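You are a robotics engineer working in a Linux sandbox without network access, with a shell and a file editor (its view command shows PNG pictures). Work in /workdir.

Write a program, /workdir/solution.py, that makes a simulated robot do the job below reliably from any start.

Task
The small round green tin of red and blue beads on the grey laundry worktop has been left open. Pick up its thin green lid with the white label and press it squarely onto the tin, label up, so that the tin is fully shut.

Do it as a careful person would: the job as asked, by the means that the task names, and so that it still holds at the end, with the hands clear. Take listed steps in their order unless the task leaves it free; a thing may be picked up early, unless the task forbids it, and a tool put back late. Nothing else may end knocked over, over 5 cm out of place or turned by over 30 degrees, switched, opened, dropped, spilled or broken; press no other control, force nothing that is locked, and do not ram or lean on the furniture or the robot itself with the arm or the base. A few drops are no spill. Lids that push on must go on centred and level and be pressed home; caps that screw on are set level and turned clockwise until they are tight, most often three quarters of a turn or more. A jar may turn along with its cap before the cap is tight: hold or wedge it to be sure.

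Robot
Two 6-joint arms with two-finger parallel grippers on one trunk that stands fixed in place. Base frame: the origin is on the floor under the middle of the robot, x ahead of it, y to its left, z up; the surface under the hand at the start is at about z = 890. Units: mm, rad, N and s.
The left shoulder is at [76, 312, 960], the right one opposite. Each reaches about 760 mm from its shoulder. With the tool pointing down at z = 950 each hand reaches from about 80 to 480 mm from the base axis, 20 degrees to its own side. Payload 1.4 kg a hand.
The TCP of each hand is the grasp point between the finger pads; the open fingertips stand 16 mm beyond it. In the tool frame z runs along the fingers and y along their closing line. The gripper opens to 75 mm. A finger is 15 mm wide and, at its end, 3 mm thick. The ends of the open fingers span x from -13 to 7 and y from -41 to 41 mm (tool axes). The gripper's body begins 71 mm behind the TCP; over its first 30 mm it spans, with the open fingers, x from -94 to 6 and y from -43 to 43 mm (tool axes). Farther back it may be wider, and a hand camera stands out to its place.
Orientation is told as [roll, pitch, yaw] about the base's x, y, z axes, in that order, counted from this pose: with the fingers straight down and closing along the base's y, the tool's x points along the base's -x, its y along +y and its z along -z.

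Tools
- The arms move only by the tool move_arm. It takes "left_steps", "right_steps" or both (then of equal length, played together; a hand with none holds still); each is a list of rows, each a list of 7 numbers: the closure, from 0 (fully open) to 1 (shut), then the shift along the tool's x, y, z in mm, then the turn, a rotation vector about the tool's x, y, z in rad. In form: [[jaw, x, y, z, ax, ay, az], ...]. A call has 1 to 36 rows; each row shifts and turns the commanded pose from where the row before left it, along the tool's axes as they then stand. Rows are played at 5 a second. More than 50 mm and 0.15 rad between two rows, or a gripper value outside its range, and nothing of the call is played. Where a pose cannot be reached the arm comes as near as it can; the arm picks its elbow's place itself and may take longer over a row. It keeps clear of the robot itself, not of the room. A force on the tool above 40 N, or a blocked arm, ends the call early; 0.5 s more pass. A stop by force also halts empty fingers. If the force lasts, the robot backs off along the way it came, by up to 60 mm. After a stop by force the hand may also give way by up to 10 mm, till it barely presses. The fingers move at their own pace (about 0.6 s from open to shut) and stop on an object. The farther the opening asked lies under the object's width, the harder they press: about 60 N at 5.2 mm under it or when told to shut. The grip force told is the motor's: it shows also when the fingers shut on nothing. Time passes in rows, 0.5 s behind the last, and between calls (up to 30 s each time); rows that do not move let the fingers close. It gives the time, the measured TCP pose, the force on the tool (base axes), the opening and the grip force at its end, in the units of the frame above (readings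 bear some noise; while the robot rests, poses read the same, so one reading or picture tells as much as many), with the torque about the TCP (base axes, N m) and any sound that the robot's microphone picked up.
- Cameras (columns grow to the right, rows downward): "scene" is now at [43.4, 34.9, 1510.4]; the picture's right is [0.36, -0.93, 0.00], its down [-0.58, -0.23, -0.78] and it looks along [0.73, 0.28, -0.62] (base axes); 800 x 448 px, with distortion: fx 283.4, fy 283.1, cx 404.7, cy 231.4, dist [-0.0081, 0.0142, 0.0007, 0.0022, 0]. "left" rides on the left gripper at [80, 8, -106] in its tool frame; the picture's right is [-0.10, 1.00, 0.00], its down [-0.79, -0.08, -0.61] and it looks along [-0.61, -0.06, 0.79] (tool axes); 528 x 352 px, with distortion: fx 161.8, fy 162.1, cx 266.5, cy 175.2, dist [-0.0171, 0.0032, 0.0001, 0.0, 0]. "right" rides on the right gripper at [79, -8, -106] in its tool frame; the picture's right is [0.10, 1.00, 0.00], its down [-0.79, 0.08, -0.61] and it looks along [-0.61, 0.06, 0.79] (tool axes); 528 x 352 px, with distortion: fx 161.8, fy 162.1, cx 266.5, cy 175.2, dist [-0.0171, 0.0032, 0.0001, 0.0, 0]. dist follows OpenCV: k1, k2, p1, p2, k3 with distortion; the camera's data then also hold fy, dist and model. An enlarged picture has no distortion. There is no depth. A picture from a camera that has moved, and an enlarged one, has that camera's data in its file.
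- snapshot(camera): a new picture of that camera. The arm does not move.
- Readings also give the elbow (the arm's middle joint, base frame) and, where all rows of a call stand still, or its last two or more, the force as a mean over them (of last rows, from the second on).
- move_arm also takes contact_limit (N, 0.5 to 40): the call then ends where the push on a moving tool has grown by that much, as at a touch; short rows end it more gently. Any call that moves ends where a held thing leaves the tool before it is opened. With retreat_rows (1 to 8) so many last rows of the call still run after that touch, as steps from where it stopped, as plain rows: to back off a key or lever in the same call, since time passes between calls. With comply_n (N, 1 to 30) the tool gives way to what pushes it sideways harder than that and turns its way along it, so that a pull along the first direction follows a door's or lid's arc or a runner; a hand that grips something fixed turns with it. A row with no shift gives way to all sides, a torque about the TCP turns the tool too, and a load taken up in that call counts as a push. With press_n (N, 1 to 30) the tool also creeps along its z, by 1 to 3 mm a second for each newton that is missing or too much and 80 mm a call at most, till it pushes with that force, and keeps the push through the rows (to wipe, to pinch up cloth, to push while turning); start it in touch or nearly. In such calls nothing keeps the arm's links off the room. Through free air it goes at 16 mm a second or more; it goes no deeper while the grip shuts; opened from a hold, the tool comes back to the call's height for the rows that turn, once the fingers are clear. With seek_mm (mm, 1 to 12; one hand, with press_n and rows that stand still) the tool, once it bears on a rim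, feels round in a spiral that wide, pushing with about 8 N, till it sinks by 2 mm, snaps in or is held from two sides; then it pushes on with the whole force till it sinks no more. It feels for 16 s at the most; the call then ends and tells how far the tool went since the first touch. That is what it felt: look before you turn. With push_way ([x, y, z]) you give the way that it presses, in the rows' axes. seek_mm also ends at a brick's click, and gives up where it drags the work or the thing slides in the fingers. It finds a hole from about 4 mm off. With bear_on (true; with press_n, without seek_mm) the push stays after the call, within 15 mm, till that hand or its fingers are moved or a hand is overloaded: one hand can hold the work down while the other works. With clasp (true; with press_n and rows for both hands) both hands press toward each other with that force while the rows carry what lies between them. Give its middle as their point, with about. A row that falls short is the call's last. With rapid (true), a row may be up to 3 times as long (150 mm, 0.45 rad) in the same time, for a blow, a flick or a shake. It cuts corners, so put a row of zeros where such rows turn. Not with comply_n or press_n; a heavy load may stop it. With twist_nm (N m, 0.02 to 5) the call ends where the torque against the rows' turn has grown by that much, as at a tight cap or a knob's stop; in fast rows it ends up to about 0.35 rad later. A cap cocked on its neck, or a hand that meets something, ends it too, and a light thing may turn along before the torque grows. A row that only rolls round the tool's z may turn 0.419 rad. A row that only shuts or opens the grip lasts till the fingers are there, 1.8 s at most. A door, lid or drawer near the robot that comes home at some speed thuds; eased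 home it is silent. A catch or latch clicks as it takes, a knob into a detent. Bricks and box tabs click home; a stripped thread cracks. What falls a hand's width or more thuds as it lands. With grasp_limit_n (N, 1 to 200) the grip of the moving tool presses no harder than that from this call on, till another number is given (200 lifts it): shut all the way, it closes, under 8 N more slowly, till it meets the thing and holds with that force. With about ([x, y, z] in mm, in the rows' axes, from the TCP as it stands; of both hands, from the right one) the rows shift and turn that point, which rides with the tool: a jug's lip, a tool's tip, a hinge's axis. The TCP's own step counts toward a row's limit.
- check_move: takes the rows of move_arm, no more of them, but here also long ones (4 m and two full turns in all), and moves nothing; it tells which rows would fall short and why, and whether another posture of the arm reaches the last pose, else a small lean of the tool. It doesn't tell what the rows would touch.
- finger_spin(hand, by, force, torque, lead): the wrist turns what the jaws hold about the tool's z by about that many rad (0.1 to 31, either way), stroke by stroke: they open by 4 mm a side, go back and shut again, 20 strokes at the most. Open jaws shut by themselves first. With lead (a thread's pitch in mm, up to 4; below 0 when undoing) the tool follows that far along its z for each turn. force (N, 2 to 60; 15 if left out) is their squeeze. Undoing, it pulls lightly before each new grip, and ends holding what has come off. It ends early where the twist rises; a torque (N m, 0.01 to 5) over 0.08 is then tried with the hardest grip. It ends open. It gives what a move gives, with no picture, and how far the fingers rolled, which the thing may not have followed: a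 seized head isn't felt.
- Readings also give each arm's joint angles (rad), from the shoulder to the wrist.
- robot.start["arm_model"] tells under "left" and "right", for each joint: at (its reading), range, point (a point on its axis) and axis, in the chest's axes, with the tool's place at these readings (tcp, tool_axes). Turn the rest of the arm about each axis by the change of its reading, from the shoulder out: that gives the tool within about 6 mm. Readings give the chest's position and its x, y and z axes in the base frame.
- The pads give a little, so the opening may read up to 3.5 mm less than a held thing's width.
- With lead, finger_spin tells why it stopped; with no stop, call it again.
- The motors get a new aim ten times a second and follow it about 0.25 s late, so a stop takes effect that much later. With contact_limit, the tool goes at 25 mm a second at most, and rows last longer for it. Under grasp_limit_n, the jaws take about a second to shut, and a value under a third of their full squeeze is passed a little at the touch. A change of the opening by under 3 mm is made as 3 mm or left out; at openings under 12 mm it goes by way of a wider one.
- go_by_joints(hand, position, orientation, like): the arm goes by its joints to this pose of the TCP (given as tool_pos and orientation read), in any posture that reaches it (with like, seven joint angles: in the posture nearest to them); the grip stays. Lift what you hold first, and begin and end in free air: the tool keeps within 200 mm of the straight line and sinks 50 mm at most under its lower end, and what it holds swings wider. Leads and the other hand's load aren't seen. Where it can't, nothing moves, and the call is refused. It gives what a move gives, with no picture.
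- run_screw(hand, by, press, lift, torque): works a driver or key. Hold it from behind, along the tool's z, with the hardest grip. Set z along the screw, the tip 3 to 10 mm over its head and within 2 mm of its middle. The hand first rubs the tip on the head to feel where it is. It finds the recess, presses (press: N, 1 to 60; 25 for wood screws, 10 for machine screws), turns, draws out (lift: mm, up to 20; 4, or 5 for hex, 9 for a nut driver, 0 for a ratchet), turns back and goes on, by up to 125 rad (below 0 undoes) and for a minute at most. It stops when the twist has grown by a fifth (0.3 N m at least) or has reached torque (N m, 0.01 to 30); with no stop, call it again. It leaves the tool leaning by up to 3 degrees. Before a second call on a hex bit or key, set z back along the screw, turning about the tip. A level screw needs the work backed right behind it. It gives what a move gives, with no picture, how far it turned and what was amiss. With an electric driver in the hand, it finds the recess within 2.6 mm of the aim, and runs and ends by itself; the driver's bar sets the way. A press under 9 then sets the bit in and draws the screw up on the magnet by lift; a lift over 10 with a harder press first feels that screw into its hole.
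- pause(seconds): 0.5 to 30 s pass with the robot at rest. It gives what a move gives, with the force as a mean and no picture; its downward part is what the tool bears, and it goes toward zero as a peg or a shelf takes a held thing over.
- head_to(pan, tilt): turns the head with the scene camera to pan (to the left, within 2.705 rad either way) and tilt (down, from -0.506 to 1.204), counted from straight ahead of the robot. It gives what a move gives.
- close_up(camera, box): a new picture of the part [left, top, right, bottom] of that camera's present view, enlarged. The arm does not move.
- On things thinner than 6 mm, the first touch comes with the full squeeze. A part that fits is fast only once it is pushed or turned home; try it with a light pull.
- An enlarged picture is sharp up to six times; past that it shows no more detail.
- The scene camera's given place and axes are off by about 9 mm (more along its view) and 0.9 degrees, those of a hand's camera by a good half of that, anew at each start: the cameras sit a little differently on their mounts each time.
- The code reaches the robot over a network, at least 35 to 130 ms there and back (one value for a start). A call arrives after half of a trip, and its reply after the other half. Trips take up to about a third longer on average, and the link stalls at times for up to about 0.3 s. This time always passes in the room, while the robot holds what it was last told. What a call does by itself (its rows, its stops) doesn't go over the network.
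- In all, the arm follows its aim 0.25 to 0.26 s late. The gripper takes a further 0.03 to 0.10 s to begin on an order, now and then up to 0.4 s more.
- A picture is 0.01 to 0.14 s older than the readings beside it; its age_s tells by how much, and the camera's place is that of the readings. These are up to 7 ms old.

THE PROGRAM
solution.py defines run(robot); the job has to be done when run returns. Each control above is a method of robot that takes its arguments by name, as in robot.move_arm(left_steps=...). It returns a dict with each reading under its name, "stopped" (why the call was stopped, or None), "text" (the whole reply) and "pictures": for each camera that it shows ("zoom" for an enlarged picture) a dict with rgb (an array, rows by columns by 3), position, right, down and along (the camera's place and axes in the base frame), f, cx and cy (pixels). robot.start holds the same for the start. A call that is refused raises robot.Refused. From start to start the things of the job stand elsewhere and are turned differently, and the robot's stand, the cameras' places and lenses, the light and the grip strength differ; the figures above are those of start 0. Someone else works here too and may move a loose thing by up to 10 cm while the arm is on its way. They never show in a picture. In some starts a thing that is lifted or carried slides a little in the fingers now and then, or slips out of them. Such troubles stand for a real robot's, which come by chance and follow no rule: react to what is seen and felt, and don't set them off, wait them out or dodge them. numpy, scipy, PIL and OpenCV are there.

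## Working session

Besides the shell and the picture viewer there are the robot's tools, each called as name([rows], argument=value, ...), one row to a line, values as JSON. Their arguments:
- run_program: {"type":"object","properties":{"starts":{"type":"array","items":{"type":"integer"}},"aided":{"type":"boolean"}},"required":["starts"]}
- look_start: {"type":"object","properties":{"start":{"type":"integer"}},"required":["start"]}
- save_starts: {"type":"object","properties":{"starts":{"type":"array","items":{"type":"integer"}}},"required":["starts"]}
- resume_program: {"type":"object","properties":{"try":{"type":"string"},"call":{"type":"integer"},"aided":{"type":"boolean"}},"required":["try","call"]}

Start 0 reads:
clock: 0.0
left_tool_pos: [236.6, 462.6, 1034.5]
left_orientation: [0.009, 0.002, 0.005]
left_wrist_force: [0.6, -1.7, -0.5]
left_moment: [0.03, 0.0, 0.0]
left_grip_width: 75.0
left_grasp_force: 0.1
left_joint angles: [-0.632, 0.023, 0.0, 1.585, 1.529, 1.578, -0.627]
left_elbow: [81.1, 315.1, 1223.7]
right_tool_pos: [492.6, -298.8, 1035.0]
right_orientation: [-0.009, -0.485, 0.011]
right_wrist_force: [-0.6, 0.8, 0.1]
right_moment: [0.01, -0.01, -0.01]
right_grip_width: 75.0
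right_grasp_force: 0.1
right_joint angles: [0.005, 0.368, 0.0, 1.196, 1.093, 1.576, -0.005]
right_elbow: [175.0, -298.9, 1206.0]
chest position: [-0.1, -0.1, 960.1]
chest axes: [[1.0, 0.0, 0.0], [0.0, 1.0, 0.0], [0.0, 0.0, 1.0]]
head pan, tilt: [0.372, 0.674]
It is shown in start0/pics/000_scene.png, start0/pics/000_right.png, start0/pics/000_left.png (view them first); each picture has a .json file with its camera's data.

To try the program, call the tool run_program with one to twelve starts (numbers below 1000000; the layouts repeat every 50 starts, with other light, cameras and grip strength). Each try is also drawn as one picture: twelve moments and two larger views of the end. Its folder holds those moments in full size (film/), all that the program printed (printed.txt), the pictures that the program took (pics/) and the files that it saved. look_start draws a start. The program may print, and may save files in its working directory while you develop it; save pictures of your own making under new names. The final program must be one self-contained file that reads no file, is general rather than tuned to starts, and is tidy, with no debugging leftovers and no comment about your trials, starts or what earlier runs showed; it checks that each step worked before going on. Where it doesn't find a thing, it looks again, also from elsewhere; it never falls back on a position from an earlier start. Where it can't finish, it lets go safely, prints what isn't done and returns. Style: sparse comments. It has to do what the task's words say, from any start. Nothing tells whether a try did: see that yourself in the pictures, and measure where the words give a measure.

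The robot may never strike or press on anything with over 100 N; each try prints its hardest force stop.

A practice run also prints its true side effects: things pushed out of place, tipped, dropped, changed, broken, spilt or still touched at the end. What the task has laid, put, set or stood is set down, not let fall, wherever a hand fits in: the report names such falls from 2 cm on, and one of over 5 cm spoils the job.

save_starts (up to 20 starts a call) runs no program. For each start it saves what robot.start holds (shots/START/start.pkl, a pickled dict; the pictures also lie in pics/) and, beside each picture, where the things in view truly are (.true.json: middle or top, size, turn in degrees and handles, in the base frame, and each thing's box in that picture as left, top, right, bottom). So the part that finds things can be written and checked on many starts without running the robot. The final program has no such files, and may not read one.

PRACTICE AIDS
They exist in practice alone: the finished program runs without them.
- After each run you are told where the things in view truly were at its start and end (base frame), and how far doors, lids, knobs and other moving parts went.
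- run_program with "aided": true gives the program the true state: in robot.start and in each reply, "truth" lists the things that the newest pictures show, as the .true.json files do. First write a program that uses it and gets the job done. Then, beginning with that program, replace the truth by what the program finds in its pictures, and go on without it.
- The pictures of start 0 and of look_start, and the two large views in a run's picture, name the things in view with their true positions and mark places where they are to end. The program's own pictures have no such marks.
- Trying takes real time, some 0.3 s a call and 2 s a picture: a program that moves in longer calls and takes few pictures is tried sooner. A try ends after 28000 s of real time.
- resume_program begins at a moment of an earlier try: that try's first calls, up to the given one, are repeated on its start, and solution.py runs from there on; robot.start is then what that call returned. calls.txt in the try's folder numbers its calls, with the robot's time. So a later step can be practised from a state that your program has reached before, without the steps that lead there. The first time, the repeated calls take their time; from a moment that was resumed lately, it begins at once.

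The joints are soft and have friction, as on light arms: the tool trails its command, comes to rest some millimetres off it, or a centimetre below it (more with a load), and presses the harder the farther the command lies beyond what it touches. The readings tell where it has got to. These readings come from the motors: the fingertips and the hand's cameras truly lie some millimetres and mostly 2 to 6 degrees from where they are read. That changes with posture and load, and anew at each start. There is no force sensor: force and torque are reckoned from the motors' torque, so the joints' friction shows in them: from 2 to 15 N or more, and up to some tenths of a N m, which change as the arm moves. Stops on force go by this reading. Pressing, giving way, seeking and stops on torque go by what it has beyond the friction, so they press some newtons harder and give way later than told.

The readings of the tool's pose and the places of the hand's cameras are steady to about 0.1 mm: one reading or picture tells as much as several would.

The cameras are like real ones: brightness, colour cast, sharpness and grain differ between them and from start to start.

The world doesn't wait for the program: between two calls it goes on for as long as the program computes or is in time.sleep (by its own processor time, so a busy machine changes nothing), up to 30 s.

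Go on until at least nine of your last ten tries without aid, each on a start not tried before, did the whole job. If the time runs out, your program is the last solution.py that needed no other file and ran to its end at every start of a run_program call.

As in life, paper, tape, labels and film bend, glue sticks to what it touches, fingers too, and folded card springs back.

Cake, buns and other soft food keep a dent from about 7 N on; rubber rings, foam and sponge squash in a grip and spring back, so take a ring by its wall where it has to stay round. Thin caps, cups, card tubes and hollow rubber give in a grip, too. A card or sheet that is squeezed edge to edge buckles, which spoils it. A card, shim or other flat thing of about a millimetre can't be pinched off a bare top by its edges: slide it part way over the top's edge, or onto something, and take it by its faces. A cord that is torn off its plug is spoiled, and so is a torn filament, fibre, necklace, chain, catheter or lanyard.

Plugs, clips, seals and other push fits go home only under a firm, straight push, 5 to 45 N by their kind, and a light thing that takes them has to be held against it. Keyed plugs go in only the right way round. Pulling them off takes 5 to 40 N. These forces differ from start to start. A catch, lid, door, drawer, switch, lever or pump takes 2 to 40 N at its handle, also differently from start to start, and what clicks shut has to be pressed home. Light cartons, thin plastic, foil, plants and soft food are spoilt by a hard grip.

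```bash
cd /workdir; ls -laR . | head -50; cat start0/pics/*.json; nproc; python3 -V
```

```text
.:
total 16
drwxr-xr-x  4 agent agent 4096 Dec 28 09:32 .
drwxr-xr-x 22 root  root  4096 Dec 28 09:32 ..
drwxr-xr-x  2 agent agent 4096 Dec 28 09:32 pics
drwxr-xr-x  3 agent agent 4096 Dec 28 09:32 start0

./pics:
total 8
drwxr-xr-x 2 agent agent 4096 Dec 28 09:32 .
drwxr-xr-x 4 agent agent 4096 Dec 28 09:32 ..

./start0:
total 12
drwxr-xr-x 3 agent agent 4096 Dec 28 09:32 .
drwxr-xr-x 4 agent agent 4096 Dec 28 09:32 ..
drwxr-xr-x 2 agent agent 4096 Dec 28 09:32 pics

./start0/pics:
total 1152
drwxr-xr-x 2 agent agent   4096 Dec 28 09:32 .
drwxr-xr-x 3 agent agent   4096 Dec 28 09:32 ..
-rw-r--r-- 1 agent agent    269 Jan  1  1970 000_left.json
-rw-r--r-- 1 agent agent 273605 Jan  1  1970 000_left.png
-rw-r--r-- 1 agent agent    272 Jan  1  1970 000_right.json
-rw-r--r-- 1 agent agent 246312 Jan  1  1970 000_right.png
-rw-r--r-- 1 agent agent    272 Jan  1  1970 000_scene.json
-rw-r--r-- 1 agent agent 630867 Jan  1  1970 000_scene.png
{"position": [156.5, 468.6, 1140.8], "right": [0.092, 0.9957, 0.0081], "down": [0.7878, -0.0777, 0.611], "along": [0.609, -0.0499, -0.7916], "f": 161.8, "cx": 266.5, "cy": 175.2, "fy": 162.1, "dist": [-0.0171, 0.0032, 0.0001, 0.0, 0], "model": "radial", "age_s": 0.025}{"position": [373.0, -307.1, 1092.4], "right": [-0.0938, 0.9941, -0.0533], "down": [0.4099, 0.0873, 0.908], "along": [0.9074, 0.0634, -0.4156], "f": 161.8, "cx": 266.5, "cy": 175.2, "fy": 162.1, "dist": [-0.0171, 0.0032, 0.0001, 0.0, 0], "model": "radial", "age_s": 0.054}{"position": [43.4, 34.9, 1510.4], "right": [0.3634, -0.9316, 0.0], "down": [-0.5809, -0.2266, -0.7818], "along": [0.7283, 0.2841, -0.6236], "f": 283.4, "cx": 404.7, "cy": 231.4, "fy": 283.1, "dist": [-0.0081, 0.0142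, 0.0007, 0.0022, 0], "model": "radial", "age_s": 0.056}2
Python 3.13.15
```

View /workdir/start0/pics/000_scene.png

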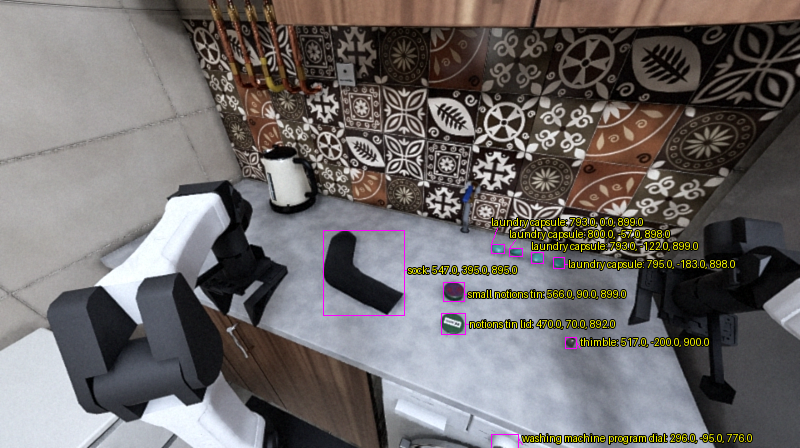

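View /workdir/start0/pics/000_right.png

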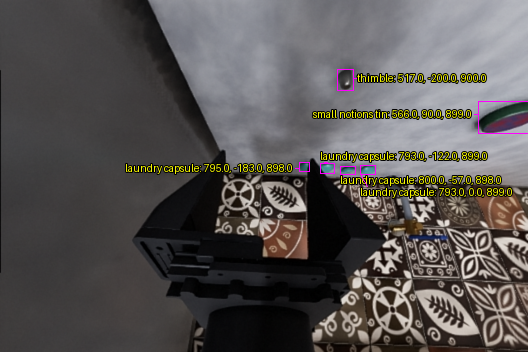

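View /workdir/start0/pics/000_left.png

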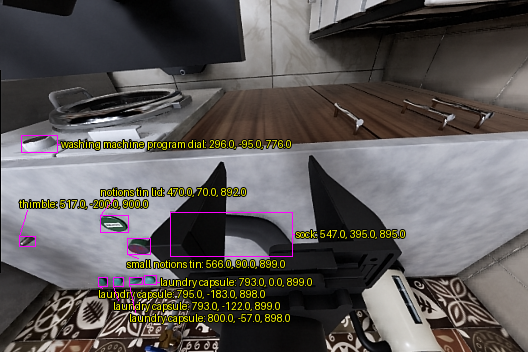

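save_starts(starts=[0,1,2,3,4,5,6,7,8,9,10,11,12,13,14,15,16,17,18,19])

```text
shots/0: start.pkl, pics/000_scene.true.json, pics/000_right.true.json, pics/000_left.true.json
shots/1: start.pkl, pics/000_scene.true.json, pics/000_right.true.json, pics/000_left.true.json
shots/2: start.pkl, pics/000_scene.true.json, pics/000_right.true.json, pics/000_left.true.json
shots/3: start.pkl, pics/000_scene.true.json, pics/000_right.true.json, pics/000_left.true.json
shots/4: start.pkl, pics/000_scene.true.json, pics/000_right.true.json, pics/000_left.true.json
shots/5: start.pkl, pics/000_scene.true.json, pics/000_right.true.json, pics/000_left.true.json
shots/6: start.pkl, pics/000_scene.true.json, pics/000_right.true.json, pics/000_left.true.json
shots/7: start.pkl, pics/000_scene.true.json, pics/000_right.true.json, pics/000_left.true.json
shots/8: start.pkl, pics/000_scene.true.json, pics/000_right.true.json, pics/000_left.true.json
shots/9: start.pkl, pics/000_scene.true.json, pics/000_right.true.json, pics/000_left.true.json
shots/10: start.pkl, pics/000_scene.true.json, pics/000_right.true.json, pics/000_left.true.json
shots/11: start.pkl, pics/000_scene.true.json, pics/000_right.true.json, pics/000_left.true.json
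shots/12: start.pkl, pics/000_scene.true.json, pics/000_right.true.json, pics/000_left.true.json
shots/13: start.pkl, pics/000_scene.true.json, pics/000_right.true.json, pics/000_left.true.json
shots/14: start.pkl, pics/000_scene.true.json, pics/000_right.true.json, pics/000_left.true.json
shots/15: start.pkl, pics/000_scene.true.json, pics/000_right.true.json, pics/000_left.true.json
shots/16: start.pkl, pics/000_scene.true.json, pics/000_right.true.json, pics/000_left.true.json
shots/17: start.pkl, pics/000_scene.true.json, pics/000_right.true.json, pics/000_left.true.json
shots/18: start.pkl, pics/000_scene.true.json, pics/000_right.true.json, pics/000_left.true.json
shots/19: start.pkl, pics/000_scene.true.json, pics/000_right.true.json, pics/000_left.true.json
```

```bash
cd /workdir; ls shots/0 shots/0/pics; cat shots/0/pics/000_scene.true.json; python3 -c "
import pickle
s=pickle.load(open('shots/0/start.pkl','rb'))
for k,v in s.items():
    if k=='pictures':
        for c,p in v.items(): print(c,{a:(b if a!='rgb' else b.shape) for a,b in p.items()})
    else: print(k,repr(v))
"
```

```text
shots/0:
pics
start.pkl

shots/0/pics:
000_left.json
000_left.png
000_left.true.json
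000_right.json
000_right.png
000_right.true.json
000_scene.json
000_scene.png
000_scene.true.json
{"time_s": 0.0, "things": [{"name": "small notions tin", "centre": [566.0, 90.0, 899.0], "size": [56.0, 55.0, 18.0], "yaw": 16.0, "tilt": 0, "foot_top_z": [890.0, 908.0], "box": [443, 282, 464, 301]}, {"name": "thimble", "centre": [517.0, -200.0, 900.0], "size": [18.0, 18.0, 21.0], "yaw": 90.0, "tilt": 0, "foot_top_z": [890.0, 911.0], "box": [565, 337, 576, 348]}, {"name": "sock", "centre": [547.0, 395.0, 895.0], "corners": [[432.0, 232.0, 893.0], [511.0, 218.0, 894.0], [699.0, 513.0, 899.0], [639.0, 535.0, 895.0]], "top_z": 903.0, "own_corners": [[699.0, 513.0, 899.0], [497.0, 470.0, 892.0], [432.0, 232.0, 893.0], [511.0, 218.0, 894.0]], "lies_open": 1.0, "neck": [576.0, 438.0, 892.0], "box": [323, 230, 404, 315]}, {"name": "laundry capsule", "centre": [795.0, -183.0, 898.0], "size": [42.0, 36.0, 20.0], "yaw": 151.0, "tilt": 21, "foot_top_z": [881.0, 915.0], "box": [553, 257, 564, 268]}, {"name": "laundry capsule", "centre": [793.0, -122.0, 899.0], "size": [42.0, 36.0, 20.0], "yaw": 131.0, "tilt": 25, "foot_top_z": [880.0, 918.0], "box": [531, 252, 543, 263]}, {"name": "washing machine program dial", "centre": [296.0, -95.0, 776.0], "handles": [[294.0, -95.0, 776.0]], "moves": "turns", "axis": [1.0, 0.0, 0.0], "pivot": [306.0, -95.0, 776.0], "now": -0.0, "shut_open": [0.0, 315.0], "box": [491, 434, 518, 458]}, {"name": "notions tin lid", "centre": [470.0, 70.0, 892.0], "size": [60.0, 58.0, 5.0], "yaw": 90.0, "tilt": 0, "foot_top_z": [890.0, 895.0], "box": [441, 313, 465, 334]}, {"name": "laundry capsule", "centre": [800.0, -57.0, 898.0], "size": [42.0, 36.0, 20.0], "yaw": 111.0, "tilt": 24, "foot_top_z": [878.0, 918.0], "box": [509, 248, 522, 256]}, {"name": "laundry capsule",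 "centre": [793.0, 0.0, 899.0], "size": [42.0, 36.0, 20.0], "yaw": 90.0, "tilt": 19, "foot_top_z": [884.0, 915.0], "box": [491, 244, 504, 253]}]}stopped None
text 'clock: 0.0\nleft_tool_pos: [236.6, 462.6, 1034.5]\nleft_orientation: [0.009, 0.002, 0.005]\nleft_wrist_force: [0.6, -1.7, -0.5]\nleft_moment: [0.03, 0.0, 0.0]\nleft_grip_width: 75.0\nleft_grasp_force: 0.1\nleft_joint angles: [-0.632, 0.023, 0.0, 1.585, 1.529, 1.578, -0.627]\nleft_elbow: [81.1, 315.1, 1223.7]\nright_tool_pos: [492.6, -298.8, 1035.0]\nright_orientation: [-0.009, -0.485, 0.011]\nright_wrist_force: [-0.6, 0.8, 0.1]\nright_moment: [0.01, -0.01, -0.01]\nright_grip_width: 75.0\nright_grasp_force: 0.1\nright_joint angles: [0.005, 0.368, 0.0, 1.196, 1.093, 1.576, -0.005]\nright_elbow: [175.0, -298.9, 1206.0]\nchest position: [-0.1, -0.1, 960.1]\nchest axes: [[1.0, 0.0, 0.0], [0.0, 1.0, 0.0], [0.0, 0.0, 1.0]]\nhead pan, tilt: [0.372, 0.674]'
clock 0.0
left_tool_pos [236.6, 462.6, 1034.5]
left_orientation [0.009, 0.002, 0.005]
left_wrist_force [0.6, -1.7, -0.5]
left_moment [0.03, 0.0, 0.0]
left_grip_width 75.0
left_grasp_force 0.1
left_joint angles [-0.632, 0.023, 0.0, 1.585, 1.529, 1.578, -0.627]
left_elbow [81.1, 315.1, 1223.7]
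right_tool_pos [492.6, -298.8, 1035.0]
right_orientation [-0.009, -0.485, 0.011]
right_wrist_force [-0.6, 0.8, 0.1]
right_moment [0.01, -0.01, -0.01]
right_grip_width 75.0
right_grasp_force 0.1
right_joint angles [0.005, 0.368, 0.0, 1.196, 1.093, 1.576, -0.005]
right_elbow [175.0, -298.9, 1206.0]
chest position [-0.1, -0.1, 960.1]
chest axes [[1.0, 0.0, 0.0], [0.0, 1.0, 0.0], [0.0, 0.0, 1.0]]
head pan, tilt [0.372, 0.674]
scene {'position': array([  43.4,   34.9, 1510.4]), 'right': array([ 0.3634, -0.9316,  0.    ]), 'down': array([-0.5809, -0.2266, -0.7818]), 'along': array([ 0.7283,  0.2841, -0.6236]), 'f': 283.4, 'cx': 404.7, 'cy': 231.4, 'fy': 283.1, 'dist': array([-0.0081,  0.0142,  0.0007,  0.0022,  0.    ]), 'model': 'radial', 'age_s': 0.056, 'rgb': (448, 800, 3)}
right {'position': array([ 373. , -307.1, 1092.4]), 'right': array([-0.0938,  0.9941, -0.0533]), 'down': array([0.4099, 0.0873, 0.908 ]), 'along': array([ 0.9074,  0.0634, -0.4156]), 'f': 161.8, 'cx': 266.5, 'cy': 175.2, 'fy': 162.1, 'dist': array([-0.0171,  0.0032,  0.0001,  0.    ,  0.    ]), 'model': 'radial', 'age_s': 0.054, 'rgb': (352, 528, 3)}
left {'position': array([ 156.5,  468.6, 1140.8]), 'right': array([0.092 , 0.9957, 0.0081]), 'down': array([ 0.7878, -0.0777,  0.611 ]), 'along': array([ 0.609 , -0.0499, -0.7916]), 'f': 161.8, 'cx': 266.5, 'cy': 175.2, 'fy': 162.1, 'dist': array([-0.0171,  0.0032,  0.0001,  0.    ,  0.    ]), 'model': 'radial', 'age_s': 0.025, 'rgb': (352, 528, 3)}
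arm_model {'left': {'at': [-0.63146, 0.02339, 0.0, 1.58476, 1.52961, 1.5783, -0.62622], 'range': [[-2.58309, 3.01942], [-1.53589, 2.05949], [0.0, 0.0], [0.03491, 3.05433], [-1.53589, 1.53589], [0.03491, 3.10669], [-2.05949, 2.05949]], 'point': [[60.0, 300.0, -40.9], [76.2, 311.8, 0.0], [76.2, 311.8, 0.0], [81.2, 315.4, 263.9], [280.6, 461.3, 314.7], [312.7, 484.8, 240.9], [280.7, 461.8, 205.4]], 'axis': [[0.0, 0.0, -1.0], [-0.5904, 0.8071, 0.0], [0.0, 0.0, 0.0], [-0.5904, 0.8071, 0.0], [-0.5904, 0.8071, 0.0], [0.8071, 0.5904, 0.0038], [0.0014, -0.0082, 1.0]], 'slides': [False, False, False, False, False, False, False], 'tcp': [236.6, 462.6, 74.5], 'tool_axes': [[-1.0, -0.0052, 0.0013], [-0.0052, 1.0, 0.0083], [-0.0014, 0.0082, -1.0]]}, 'right': {'at': [0.00524, 0.36826, 0.0, 1.1952, 1.0931, 1.57656, -0.00541], 'range': [[-2.58309, 3.01942], [-1.53589, 2.05949], [0.0, 0.0], [0.03491, 3.05433], [-1.53589, 1.53589], [0.03491, 3.10669], [-2.05949, 2.05949]], 'point': [[60.0, -300.0, -40.9], [80.0, -299.9, 0.0], [80.0, -299.9, 0.0], [175.0, -299.4, 246.3], [419.6, -298.1, 308.1], [489.0, -297.8, 261.0], [470.6, -298.1, 211.4]], 'axis': [[0.0, 0.0, 1.0], [-0.0052, 1.0, 0.0], [0.0, 0.0, 0.0], [-0.0052, 1.0, 0.0], [-0.0052, 1.0, 0.0], [-0.8847, -0.0046, -0.4662], [0.4662, -0.0033, -0.8847]], 'slides': [False, False, False, False, False, False, False], 'tcp': [492.7, -299.0, 75.0], 'tool_axes': [[-0.8846, -0.0099, -0.4662], [-0.0072, 0.9999, -0.0076], [0.4662, -0.0033, -0.8847]]}}
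```

save_starts(starts=[20,21,22,23,24,25,26,27,28,29])

```text
shots/20: start.pkl, pics/000_scene.true.json, pics/000_right.true.json, pics/000_left.true.json
shots/21: start.pkl, pics/000_scene.true.json, pics/000_right.true.json, pics/000_left.true.json
shots/22: start.pkl, pics/000_scene.true.json, pics/000_right.true.json, pics/000_left.true.json
shots/23: start.pkl, pics/000_scene.true.json, pics/000_right.true.json, pics/000_left.true.json
shots/24: start.pkl, pics/000_scene.true.json, pics/000_right.true.json, pics/000_left.true.json
shots/25: start.pkl, pics/000_scene.true.json, pics/000_right.true.json, pics/000_left.true.json
shots/26: start.pkl, pics/000_scene.true.json, pics/000_right.true.json, pics/000_left.true.json
shots/27: start.pkl, pics/000_scene.true.json, pics/000_right.true.json, pics/000_left.true.json
shots/28: start.pkl, pics/000_scene.true.json, pics/000_right.true.json, pics/000_left.true.json
shots/29: start.pkl, pics/000_scene.true.json, pics/000_right.true.json, pics/000_left.true.json
```

```bash
cd /workdir; python3 -c "
import pickle,json
for i in range(30):
    s=pickle.load(open(f'shots/{i}/start.pkl','rb'))
    t={}
    for c in ['scene','left','right']:
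        for th in json.load(open(f'shots/{i}/pics/000_{c}.true.json'))['things']: t.setdefault(th['name'],th)
    a=t.get('small notions tin');b=t.get('notions tin lid')
    print(i,a['centre'],a['size'],a['foot_top_z'],b['centre'],b['size'],b['yaw'],b['tilt'],s['left_tool_pos'],s['right_tool_pos'],s['head pan, tilt'],[ (k,t[k]['centre'][:2]) for k in t if k not in ('small notions tin','notions tin lid','laundry capsule','washing machine program dial')])
"
python3 -c "
from PIL import Image
for k in range(3):
    W=Image.new('RGB',(1600,448*5))
    for j in range(10):
        W.paste(Image.open(f'/workdir/shots/{k*10+j}/pics/000_scene.png'),((j%2)*800,(j//2)*448))
    W.save(f'/workdir/pics/m{k}.png')
"
```

```text
0 [566.0, 90.0, 899.0] [56.0, 55.0, 18.0] [890.0, 908.0] [470.0, 70.0, 892.0] [60.0, 58.0, 5.0] 90.0 0 [236.6, 462.6, 1034.5] [492.6, -298.8, 1035.0] [0.372, 0.674] [('thimble', [517.0, -200.0]), ('sock', [547.0, 395.0])]
1 [479.0, -98.0, 899.0] [56.0, 55.0, 18.0] [890.0, 908.0] [470.0, 70.0, 892.0] [60.0, 58.0, 5.0] 90.0 0 [237.0, 463.1, 1034.8] [496.2, -299.5, 1035.4] [-0.321, 0.92] [('thimble', [517.0, -200.0]), ('sock', [547.0, 395.0]), ('washing machine power button', [304.0, -250.0]), ('washing machine start button', [304.0, -355.0])]
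2 [575.0, -15.0, 899.0] [56.0, 55.0, 18.0] [890.0, 908.0] [520.0, 70.0, 892.0] [60.0, 58.0, 5.0] 90.0 0 [306.1, 300.1, 885.2] [308.2, -299.5, 884.7] [-0.279, 1.105] [('washing machine power button', [354.0, -250.0]), ('washing machine start button', [354.0, -355.0]), ('washing machine soap drawer', [437.0, 86.0]), ('thimble', [567.0, -200.0]), ('sock', [597.0, 395.0])]
3 [454.0, -51.0, 899.0] [56.0, 55.0, 18.0] [890.0, 908.0] [470.0, 70.0, 892.0] [60.0, 58.0, 5.0] 90.0 0 [306.5, 298.7, 1030.6] [498.1, -299.8, 1036.3] [0.473, 1.084] [('thimble', [517.0, -200.0]), ('sock', [547.0, 395.0]), ('washing machine power button', [304.0, -250.0]), ('washing machine start button', [304.0, -355.0]), ('washing machine soap drawer', [387.0, 86.0])]
4 [628.0, 6.0, 899.0] [56.0, 55.0, 18.0] [890.0, 908.0] [470.0, 70.0, 892.0] [60.0, 58.0, 5.0] 90.0 0 [236.9, 459.0, 1033.5] [496.4, -299.1, 1035.5] [0.168, 0.658] [('thimble', [517.0, -200.0]), ('sock', [547.0, 395.0])]
5 [616.0, -20.0, 899.0] [56.0, 55.0, 18.0] [890.0, 908.0] [470.0, 70.0, 892.0] [60.0, 58.0, 5.0] 90.0 0 [236.6, 463.6, 1034.8] [492.1, -302.4, 1033.3] [-0.476, 1.002] [('thimble', [517.0, -200.0]), ('sock', [547.0, 395.0])]
6 [649.0, 17.0, 899.0] [56.0, 55.0, 18.0] [890.0, 908.0] [520.0, 20.0, 892.0] [60.0, 58.0, 5.0] 90.0 0 [307.0, 299.8, 884.1] [305.1, -299.5, 883.9] [-0.112, 0.714] [('washing machine power button', [354.0, -300.0]), ('washing machine start button', [354.0, -405.0]), ('thimble', [567.0, -250.0]), ('sock', [597.0, 345.0]), ('washing machine soap drawer', [437.0, 36.0]), ('right laundry door', [377.0, 425.0])]
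7 [596.0, -185.0, 899.0] [56.0, 55.0, 18.0] [890.0, 908.0] [470.0, 20.0, 892.0] [60.0, 58.0, 5.0] 90.0 0 [306.4, 302.3, 1027.7] [497.6, -299.0, 1034.9] [-0.426, 0.986] [('thimble', [517.0, -250.0]), ('sock', [547.0, 345.0]), ('washing machine power button', [304.0, -300.0]), ('washing machine soap drawer', [387.0, 36.0])]
8 [604.0, 41.0, 899.0] [56.0, 55.0, 18.0] [890.0, 908.0] [520.0, 70.0, 892.0] [60.0, 58.0, 5.0] 90.0 0 [306.2, 300.6, 885.0] [306.5, -302.8, 884.5] [-0.361, 0.735] [('washing machine start button', [354.0, -355.0]), ('washing machine power button', [354.0, -250.0]), ('washing machine soap drawer', [437.0, 86.0]), ('thimble', [567.0, -200.0]), ('sock', [597.0, 395.0]), ('right laundry door', [377.0, 475.0])]
9 [515.0, 1.0, 899.0] [56.0, 55.0, 18.0] [890.0, 908.0] [470.0, 70.0, 892.0] [60.0, 58.0, 5.0] 90.0 0 [305.7, 302.3, 1033.0] [496.7, -299.8, 1035.5] [-0.054, 0.836] [('thimble', [517.0, -200.0]), ('sock', [547.0, 395.0]), ('washing machine power button', [304.0, -250.0]), ('washing machine start button', [304.0, -355.0]), ('washing machine soap drawer', [387.0, 86.0])]
10 [562.0, -101.0, 899.0] [56.0, 55.0, 18.0] [890.0, 908.0] [470.0, 20.0, 892.0] [60.0, 58.0, 5.0] 90.0 0 [317.1, 300.0, 1033.0] [496.8, -301.6, 1035.6] [0.04, 0.976] [('thimble', [517.0, -250.0]), ('sock', [547.0, 345.0]), ('washing machine power button', [304.0, -300.0]), ('washing machine start button', [304.0, -405.0]), ('washing machine soap drawer', [387.0, 36.0])]
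11 [626.0, 26.0, 899.0] [56.0, 55.0, 18.0] [890.0, 908.0] [470.0, 70.0, 892.0] [60.0, 58.0, 5.0] 90.0 0 [307.6, 298.0, 1033.6] [496.8, -300.5, 1036.0] [0.009, 0.639] [('thimble', [517.0, -200.0]), ('sock', [547.0, 395.0]), ('washing machine power button', [304.0, -250.0]), ('washing machine start button', [304.0, -355.0]), ('washing machine soap drawer', [387.0, 86.0])]
12 [535.0, -66.0, 899.0] [56.0, 55.0, 18.0] [890.0, 908.0] [620.0, 20.0, 892.0] [60.0, 58.0, 5.0] 90.0 0 [397.3, 301.0, 885.0] [398.6, -303.2, 884.5] [-0.246, 0.871] [('washing machine power button', [454.0, -300.0]), ('washing machine start button', [454.0, -405.0]), ('thimble', [667.0, -250.0]), ('sock', [697.0, 345.0]), ('washing machine soap drawer', [537.0, 36.0]), ('right laundry door', [477.0, 425.0])]
13 [641.0, -37.0, 899.0] [56.0, 55.0, 18.0] [890.0, 908.0] [570.0, -30.0, 892.0] [60.0, 58.0, 5.0] 90.0 0 [306.6, 300.0, 884.3] [306.3, -299.7, 884.2] [0.314, 0.866] [('washing machine power button', [404.0, -350.0]), ('washing machine start button', [404.0, -455.0]), ('thimble', [617.0, -300.0]), ('sock', [647.0, 295.0]), ('washing machine soap drawer', [487.0, -14.0]), ('right laundry door', [427.0, 375.0])]
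14 [411.0, -103.0, 899.0] [56.0, 55.0, 18.0] [890.0, 908.0] [470.0, 70.0, 892.0] [60.0, 58.0, 5.0] 90.0 0 [306.7, 301.7, 1030.7] [497.0, -301.4, 1034.8] [-0.52, 0.791] [('thimble', [517.0, -200.0]), ('sock', [547.0, 395.0]), ('washing machine power button', [304.0, -250.0]), ('washing machine soap drawer', [387.0, 86.0])]
15 [478.0, -112.0, 899.0] [56.0, 55.0, 18.0] [890.0, 908.0] [520.0, 70.0, 892.0] [60.0, 58.0, 5.0] 90.0 0 [306.2, 299.7, 884.8] [306.4, -299.7, 884.2] [-0.087, 1.025] [('washing machine power button', [354.0, -250.0]), ('washing machine start button', [354.0, -355.0]), ('washing machine soap drawer', [437.0, 86.0]), ('thimble', [567.0, -200.0]), ('sock', [597.0, 395.0])]
16 [601.0, -95.0, 899.0] [56.0, 55.0, 18.0] [890.0, 908.0] [520.0, 70.0, 892.0] [60.0, 58.0, 5.0] 90.0 0 [306.5, 299.8, 884.3] [306.2, -300.0, 884.3] [0.126, 0.705] [('washing machine power button', [354.0, -250.0]), ('washing machine start button', [354.0, -355.0]), ('washing machine soap drawer', [437.0, 86.0]), ('thimble', [567.0, -200.0]), ('sock', [597.0, 395.0])]
17 [479.0, -84.0, 899.0] [56.0, 55.0, 18.0] [890.0, 908.0] [520.0, 70.0, 892.0] [60.0, 58.0, 5.0] 90.0 0 [306.0, 300.4, 885.3] [303.0, -302.5, 884.1] [-0.321, 1.035] [('washing machine power button', [354.0, -250.0]), ('washing machine start button', [354.0, -355.0]), ('washing machine soap drawer', [437.0, 86.0]), ('thimble', [567.0, -200.0]), ('sock', [597.0, 395.0])]
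18 [656.0, -198.0, 899.0] [56.0, 55.0, 18.0] [890.0, 908.0] [470.0, -30.0, 892.0] [60.0, 58.0, 5.0] 90.0 0 [303.1, 300.1, 1032.5] [237.4, -460.9, 1034.4] [-0.469, 0.965] [('sock', [547.0, 295.0]), ('washing machine start button', [304.0, -455.0]), ('washing machine power button', [304.0, -350.0]), ('thimble', [517.0, -300.0]), ('washing machine soap drawer', [387.0, -14.0])]
19 [656.0, -87.0, 899.0] [56.0, 55.0, 18.0] [890.0, 908.0] [620.0, 120.0, 892.0] [60.0, 58.0, 5.0] 90.0 0 [398.1, 300.5, 885.1] [396.6, -300.1, 884.3] [0.251, 0.661] [('washing machine start button', [454.0, -305.0]), ('washing machine power button', [454.0, -200.0]), ('washing machine soap drawer', [537.0, 136.0]), ('thimble', [667.0, -150.0]), ('sock', [697.0, 445.0])]
20 [535.0, -110.0, 899.0] [56.0, 55.0, 18.0] [890.0, 908.0] [470.0, 20.0, 892.0] [60.0, 58.0, 5.0] 90.0 0 [306.7, 301.8, 1032.5] [496.7, -302.9, 1036.2] [-0.272, 0.899] [('thimble', [517.0, -250.0]), ('sock', [547.0, 345.0]), ('washing machine power button', [304.0, -300.0]), ('washing machine soap drawer', [387.0, 36.0])]
21 [615.0, -122.0, 899.0] [56.0, 55.0, 18.0] [890.0, 908.0] [470.0, 70.0, 892.0] [60.0, 58.0, 5.0] 90.0 0 [305.3, 297.9, 1031.3] [497.0, -299.8, 1035.2] [-0.227, 0.712] [('thimble', [517.0, -200.0]), ('sock', [547.0, 395.0]), ('washing machine power button', [304.0, -250.0]), ('washing machine start button', [304.0, -355.0]), ('washing machine soap drawer', [387.0, 86.0])]
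22 [626.0, -121.0, 899.0] [56.0, 55.0, 18.0] [890.0, 908.0] [520.0, 70.0, 892.0] [60.0, 58.0, 5.0] 90.0 0 [304.8, 297.9, 885.0] [308.7, -298.8, 885.7] [-0.454, 0.752] [('washing machine power button', [354.0, -250.0]), ('washing machine start button', [354.0, -355.0]), ('washing machine soap drawer', [437.0, 86.0]), ('thimble', [567.0, -200.0]), ('sock', [597.0, 395.0])]
23 [639.0, -90.0, 899.0] [56.0, 55.0, 18.0] [890.0, 908.0] [470.0, 70.0, 892.0] [60.0, 58.0, 5.0] 90.0 0 [237.4, 463.1, 1034.5] [495.3, -299.5, 1033.8] [-0.401, 0.808] [('thimble', [517.0, -200.0]), ('sock', [547.0, 395.0])]
24 [513.0, -56.0, 899.0] [56.0, 55.0, 18.0] [890.0, 908.0] [570.0, 70.0, 892.0] [60.0, 58.0, 5.0] 90.0 0 [306.0, 300.2, 884.5] [306.3, -301.9, 884.9] [0.426, 0.951] [('washing machine power button', [404.0, -250.0]), ('washing machine start button', [404.0, -355.0]), ('washing machine soap drawer', [487.0, 86.0]), ('thimble', [617.0, -200.0]), ('sock', [647.0, 395.0])]
25 [369.0, -78.0, 899.0] [56.0, 55.0, 18.0] [890.0, 908.0] [470.0, 20.0, 892.0] [60.0, 58.0, 5.0] 90.0 0 [236.8, 463.0, 1034.7] [496.2, -299.4, 1035.8] [-0.232, 1.122] [('thimble', [517.0, -250.0]), ('washing machine power button', [304.0, -300.0]), ('sock', [547.0, 345.0]), ('washing machine start button', [304.0, -405.0]), ('washing machine soap drawer', [387.0, 36.0])]
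26 [629.0, -74.0, 899.0] [56.0, 55.0, 18.0] [890.0, 908.0] [470.0, 70.0, 892.0] [60.0, 58.0, 5.0] 90.0 0 [302.7, 300.1, 1030.2] [497.2, -302.3, 1034.9] [0.344, 0.754] [('thimble', [517.0, -200.0]), ('sock', [547.0, 395.0]), ('washing machine power button', [304.0, -250.0]), ('washing machine soap drawer', [387.0, 86.0])]
27 [462.0, -140.0, 899.0] [56.0, 55.0, 18.0] [890.0, 908.0] [470.0, 20.0, 892.0] [60.0, 58.0, 5.0] 90.0 0 [306.2, 300.1, 1029.2] [497.6, -303.8, 1035.6] [-0.539, 0.747] [('thimble', [517.0, -250.0]), ('sock', [547.0, 345.0]), ('washing machine power button', [304.0, -300.0]), ('washing machine soap drawer', [387.0, 36.0])]
28 [526.0, -122.0, 899.0] [56.0, 55.0, 18.0] [890.0, 908.0] [470.0, 70.0, 892.0] [60.0, 58.0, 5.0] 90.0 0 [305.8, 299.8, 1026.4] [497.7, -299.3, 1035.2] [-0.024, 1.051] [('thimble', [517.0, -200.0]), ('sock', [547.0, 395.0]), ('washing machine power button', [304.0, -250.0]), ('washing machine start button', [304.0, -355.0]), ('washing machine soap drawer', [387.0, 86.0])]
29 [607.0, -133.0, 899.0] [56.0, 55.0, 18.0] [890.0, 908.0] [470.0, 70.0, 892.0] [60.0, 58.0, 5.0] 90.0 0 [235.1, 460.8, 1034.1] [496.6, -301.9, 1036.1] [-0.152, 0.883] [('thimble', [517.0, -200.0]), ('washing machine power button', [304.0, -250.0]), ('washing machine start button', [304.0, -355.0]), ('sock', [547.0, 395.0])]
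```

View /workdir/pics/m0.png

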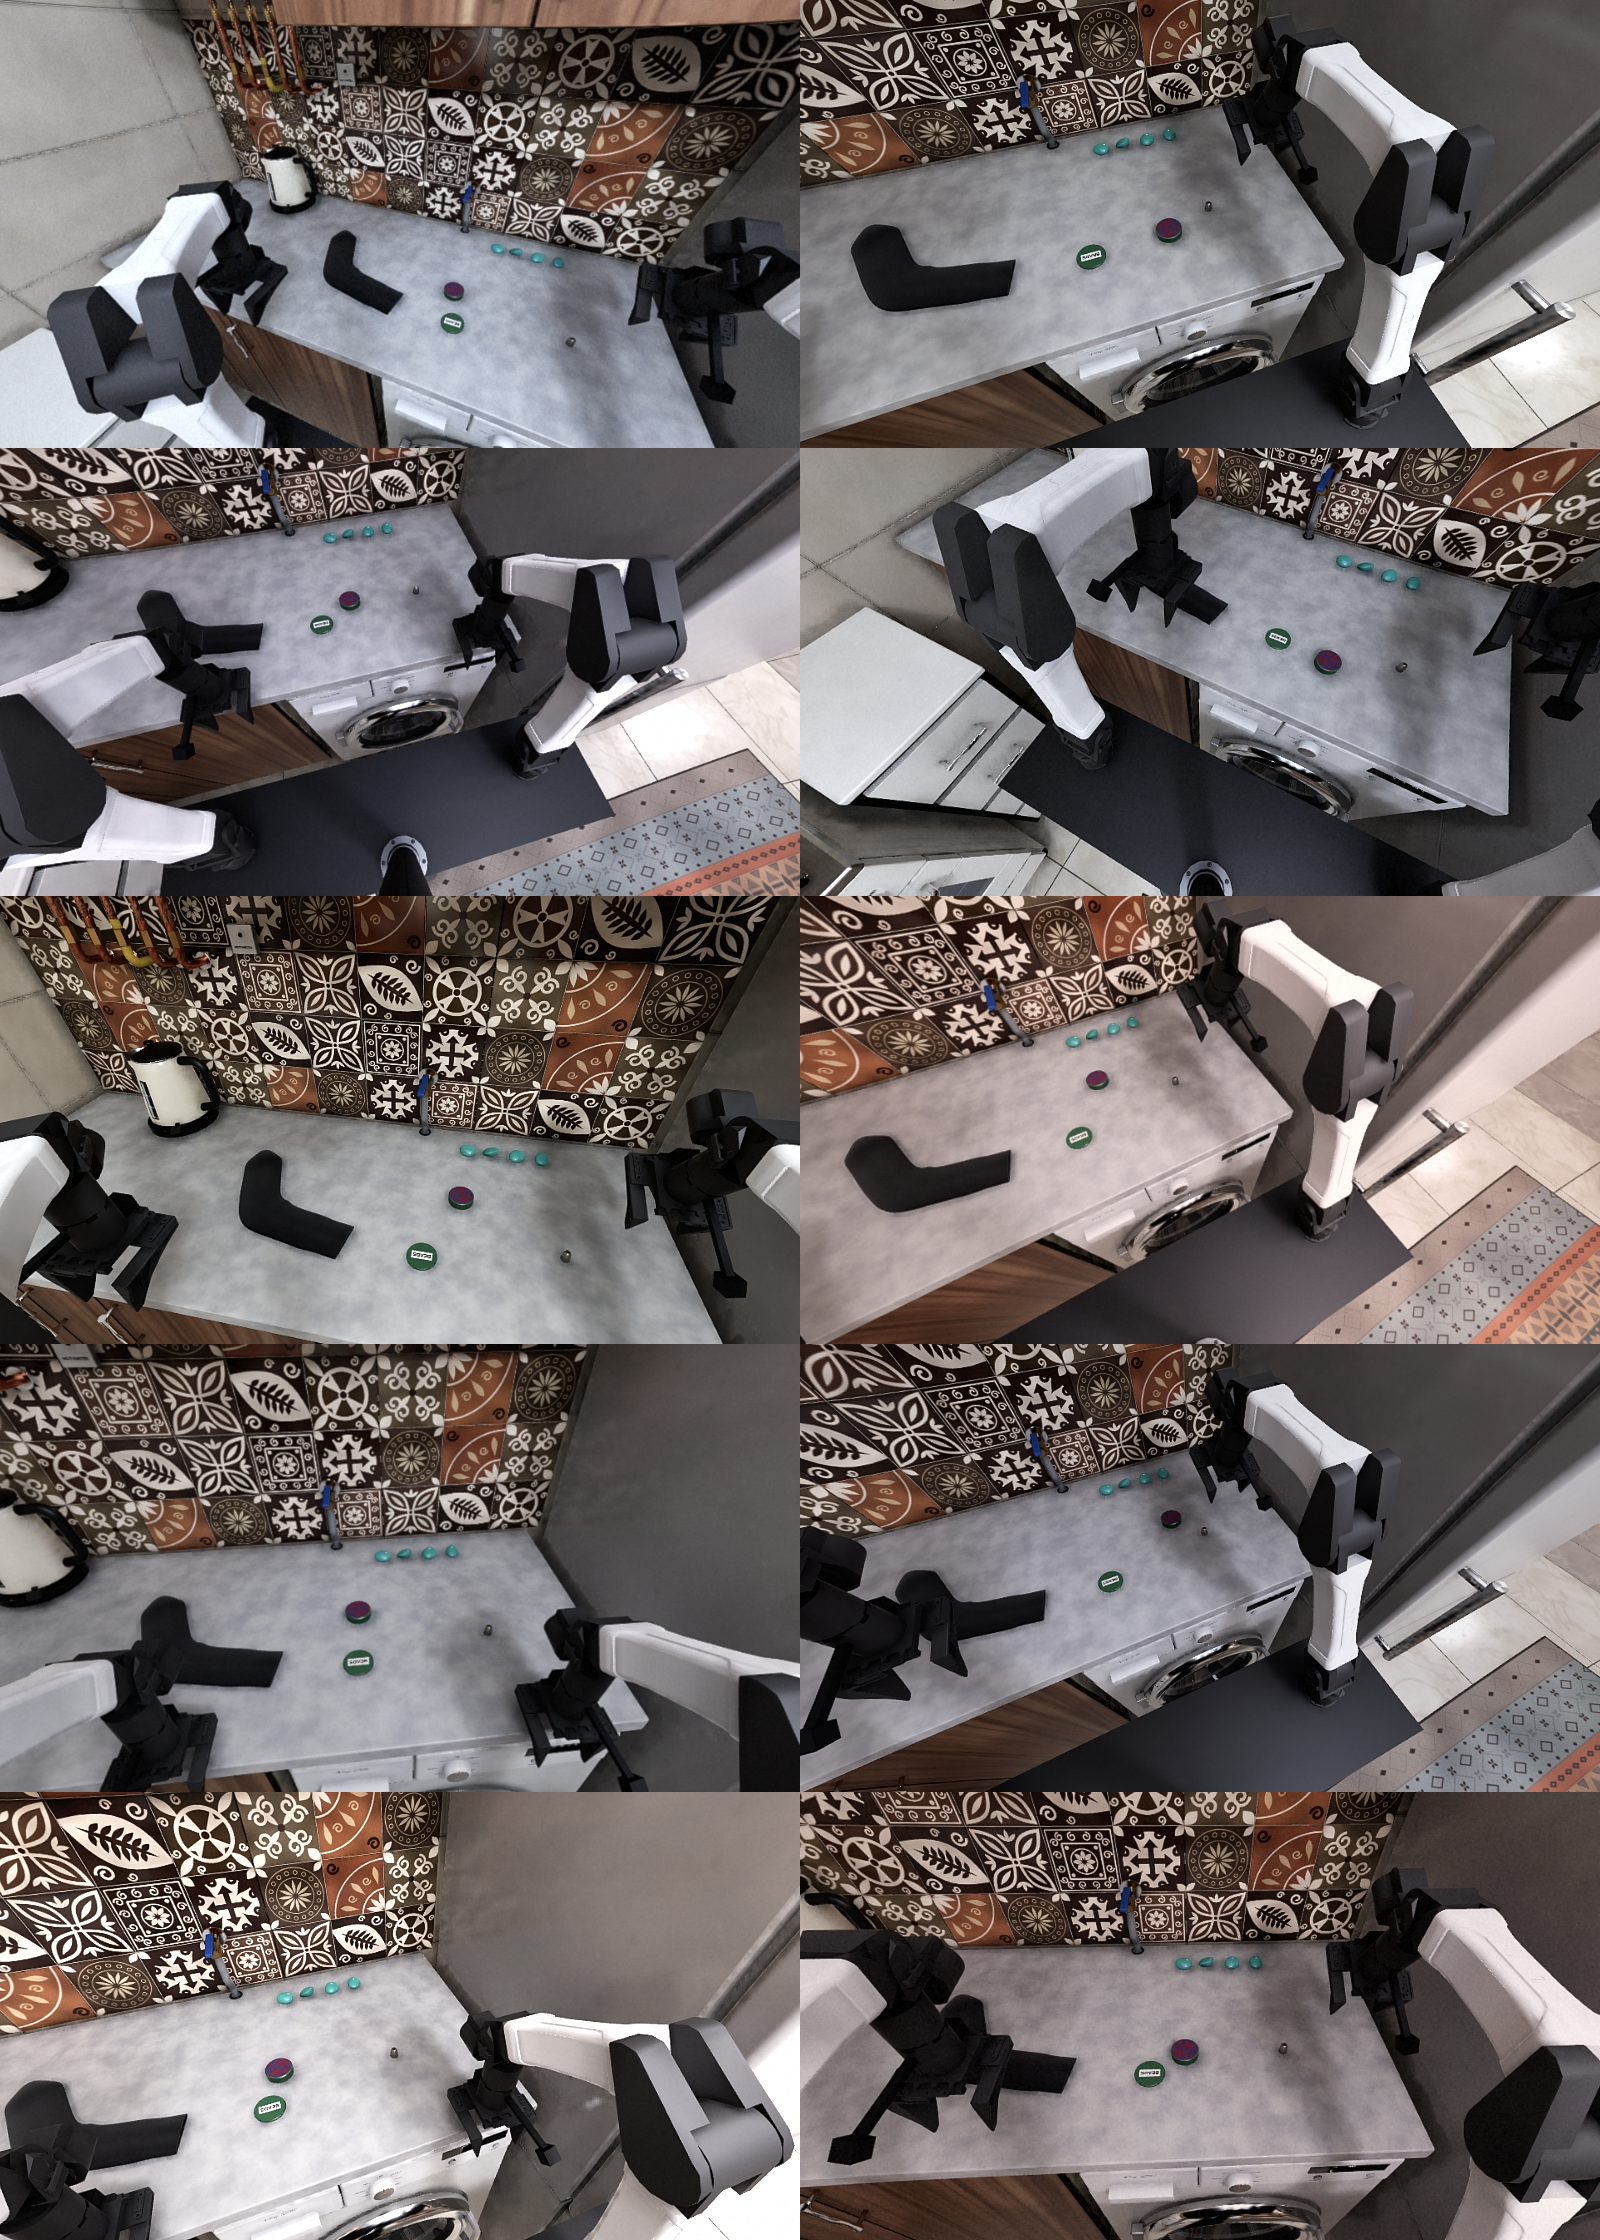

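```bash
mkdir -p /workdir/dev; cd /workdir/dev; cat > kin0.py <<'E'
import pickle, json, numpy as np
from scipy.spatial.transform import Rotation as Rot
from scipy.optimize import least_squares
class Arm:
    def __init__(s,m,chest):
        k=[0,1,3,4,5,6]
        s.at=np.array(m['at'])[k]; s.rng=np.array(m['range'])[k]
        s.pt=np.array(m['point'])[k]+chest; s.ax=np.array(m['axis'])[k]
        s.ax/=np.linalg.norm(s.ax,axis=1)[:,None]
        s.tcp=np.array(m['tcp'])+chest; s.R=np.array(m['tool_axes']).T
    def fk(s,q):
        R=np.eye(3);t=np.zeros(3)
        for i in range(6):
            Ri=Rot.from_rotvec(s.ax[i]*(q[i]-s.at[i])).as_matrix()
            t=t+R@(s.pt[i]-Ri@s.pt[i]);R=R@Ri
        return R@s.tcp+t,R@s.R
    def ik(s,p,R,q0):
        def f(q):
            a,b=s.fk(q);return np.r_[a-p,200*Rot.from_matrix(b@R.T).as_rotvec()]
        r=least_squares(f,np.clip(q0,s.rng[:,0]+1e-3,s.rng[:,1]-1e-3),bounds=(s.rng[:,0],s.rng[:,1]),max_nfev=60)
        return r.x,np.linalg.norm(r.fun)
D=np.diag([-1.,1,-1])
def ori(r,p,y): return Rot.from_euler('xyz',[r,p,y]).as_matrix()@D
if __name__=='__main__':
    s=pickle.load(open('../shots/0/start.pkl','rb'))
    for h in ['left','right']:
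        A=Arm(s['arm_model'][h],np.array(s['chest position']))
        print(np.round(ori(*s[h+'_orientation']),3),np.round(A.R,3))
    s2=pickle.load(open('../shots/12/start.pkl','rb'))
    q=np.array(s2['right_joint angles'])[[0,1,3,4,5,6]];print(q,A.fk(q),s2['right_tool_pos'],s2['right_orientation'])
    for th in [-45,-30,0,10,20,25,30,35,40,45,50]:
      out=[]
      for yaw in ([0,30,60,90,110] if th>=0 else [90,105,120,135,150]):
        best=0;q=np.array([0,.8,1.5,1,1.57,0]);
        for r in range(400,780,10):
            q1,e=A.ik(np.array([60+r,-300,905.]),ori(0,-np.radians(th),np.radians(yaw)),q)
            if e<.5:best=r;q=q1;qb=q1
        out.append((yaw,best))
      print(th,out,np.round(qb,2),'cam h',round(106*np.cos(np.radians(th))-80*np.sin(np.radians(th))))
    for i in range(30):
        t={}
        for c in ['scene','left','right']:
            for th in json.load(open(f'../shots/{i}/pics/000_{c}.true.json'))['things']: t.setdefault(th['name'],th)
        a=np.array(t['small notions tin']['centre'][:2]);b=np.array(t['notions tin lid']['centre'][:2])
        print(i,[(round(np.linalg.norm(b-[60,y])),round(np.linalg.norm(a-[60,y]))) for y in (300,-300)],round(np.linalg.norm(a-b)))
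E
python3 kin0.py
```

```text
[[-1.    -0.005 -0.002]
 [-0.005  1.     0.009]
 [ 0.002  0.009 -1.   ]] [[-1.    -0.005 -0.001]
 [-0.005  1.     0.008]
 [ 0.001  0.008 -1.   ]]
[[-0.885 -0.007  0.466]
 [-0.01   1.    -0.004]
 [-0.466 -0.008 -0.885]] [[-0.885 -0.007  0.466]
 [-0.01   1.    -0.003]
 [-0.466 -0.008 -0.885]]
[-0.005  0.468  1.627  1.042  1.58  -0.005] (array([ 398.20785394, -303.60906573,  884.52133233]), array([[-9.99968422e-01,  1.78648388e-04,  4.47382426e-03],
       [ 1.49743895e-04,  9.99911977e-01, -9.18681203e-03],
       [-4.55447844e-03, -9.25287782e-03, -9.99971503e-01]])) [398.6, -303.2, 884.5] [-0.009, -0.005, 0.0]
-45 [(90, 450), (105, 540), (120, 600), (135, 0), (150, 0)] [ 0.24  1.24  0.51  1.12  2.32 -1.96] cam h 132
-30 [(90, 480), (105, 530), (120, 580), (135, 0), (150, 0)] [ 0.2   1.26  0.32  1.38  2.06 -1.94] cam h 132
0 [(0, 450), (30, 450), (60, 470), (90, 490), (110, 500)] [ 0.09  0.96  0.71  1.47  1.57 -1.83] cam h 106
10 [(0, 490), (30, 490), (60, 490), (90, 490), (110, 480)] [ 0.03  0.91  0.79  1.5   1.41 -1.9 ] cam h 90
20 [(0, 540), (30, 530), (60, 520), (90, 490), (110, 450)] [-0.03  0.82  0.95  1.5   1.25 -1.97] cam h 72
25 [(0, 560), (30, 550), (60, 530), (90, 480), (110, 440)] [-0.06  0.81  0.97  1.54  1.17 -2.02] cam h 62
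30 [(0, 580), (30, 570), (60, 540), (90, 480), (110, 0)] [-0.09  0.96  0.72  1.52  1.05 -1.68] cam h 52
35 [(0, 610), (30, 590), (60, 550), (90, 470), (110, 0)] [-0.13  0.91  0.83  1.49  0.97 -1.72] cam h 41
40 [(0, 630), (30, 610), (60, 560), (90, 470), (110, 0)] [-0.15  0.94  0.79  1.53  0.88 -1.77] cam h 30
45 [(0, 650), (30, 630), (60, 570), (90, 460), (110, 0)] [-0.19  0.92  0.87  1.53  0.8  -1.83] cam h 18
50 [(0, 670), (30, 650), (60, 580), (90, 440), (110, 0)] [-0.22  0.85  1.03  1.52  0.73 -1.91] cam h 7
0 [(470, 548), (552, 639)] 98
1 [(470, 578), (552, 465)] 168
2 [(514, 604), (590, 589)] 101
3 [(470, 528), (552, 466)] 122
4 [(470, 640), (552, 645)] 170
5 [(470, 642), (552, 623)] 172
6 [(539, 653), (560, 669)] 129
7 [(496, 723), (520, 548)] 241
8 [(514, 603), (590, 642)] 89
9 [(470, 544), (552, 546)] 82
10 [(496, 642), (520, 540)] 152
11 [(470, 629), (552, 653)] 162
12 [(626, 600), (645, 530)] 121
13 [(607, 672), (577, 638)] 71
14 [(470, 534), (552, 403)] 183
15 [(514, 587), (590, 458)] 187
16 [(514, 670), (590, 579)] 184
17 [(514, 568), (590, 471)] 159
18 [(526, 777), (491, 605)] 251
19 [(588, 711), (700, 633)] 210
20 [(496, 627), (520, 512)] 145
21 [(470, 697), (552, 583)] 241
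22 [(514, 705), (590, 594)] 218
23 [(470, 698), (552, 616)] 233
24 [(559, 576), (630, 515)] 138
25 [(496, 488), (520, 380)] 141
26 [(470, 681), (552, 612)] 215
27 [(496, 596), (520, 433)] 160
28 [(470, 629), (552, 499)] 200
29 [(470, 698), (552, 572)] 245
```

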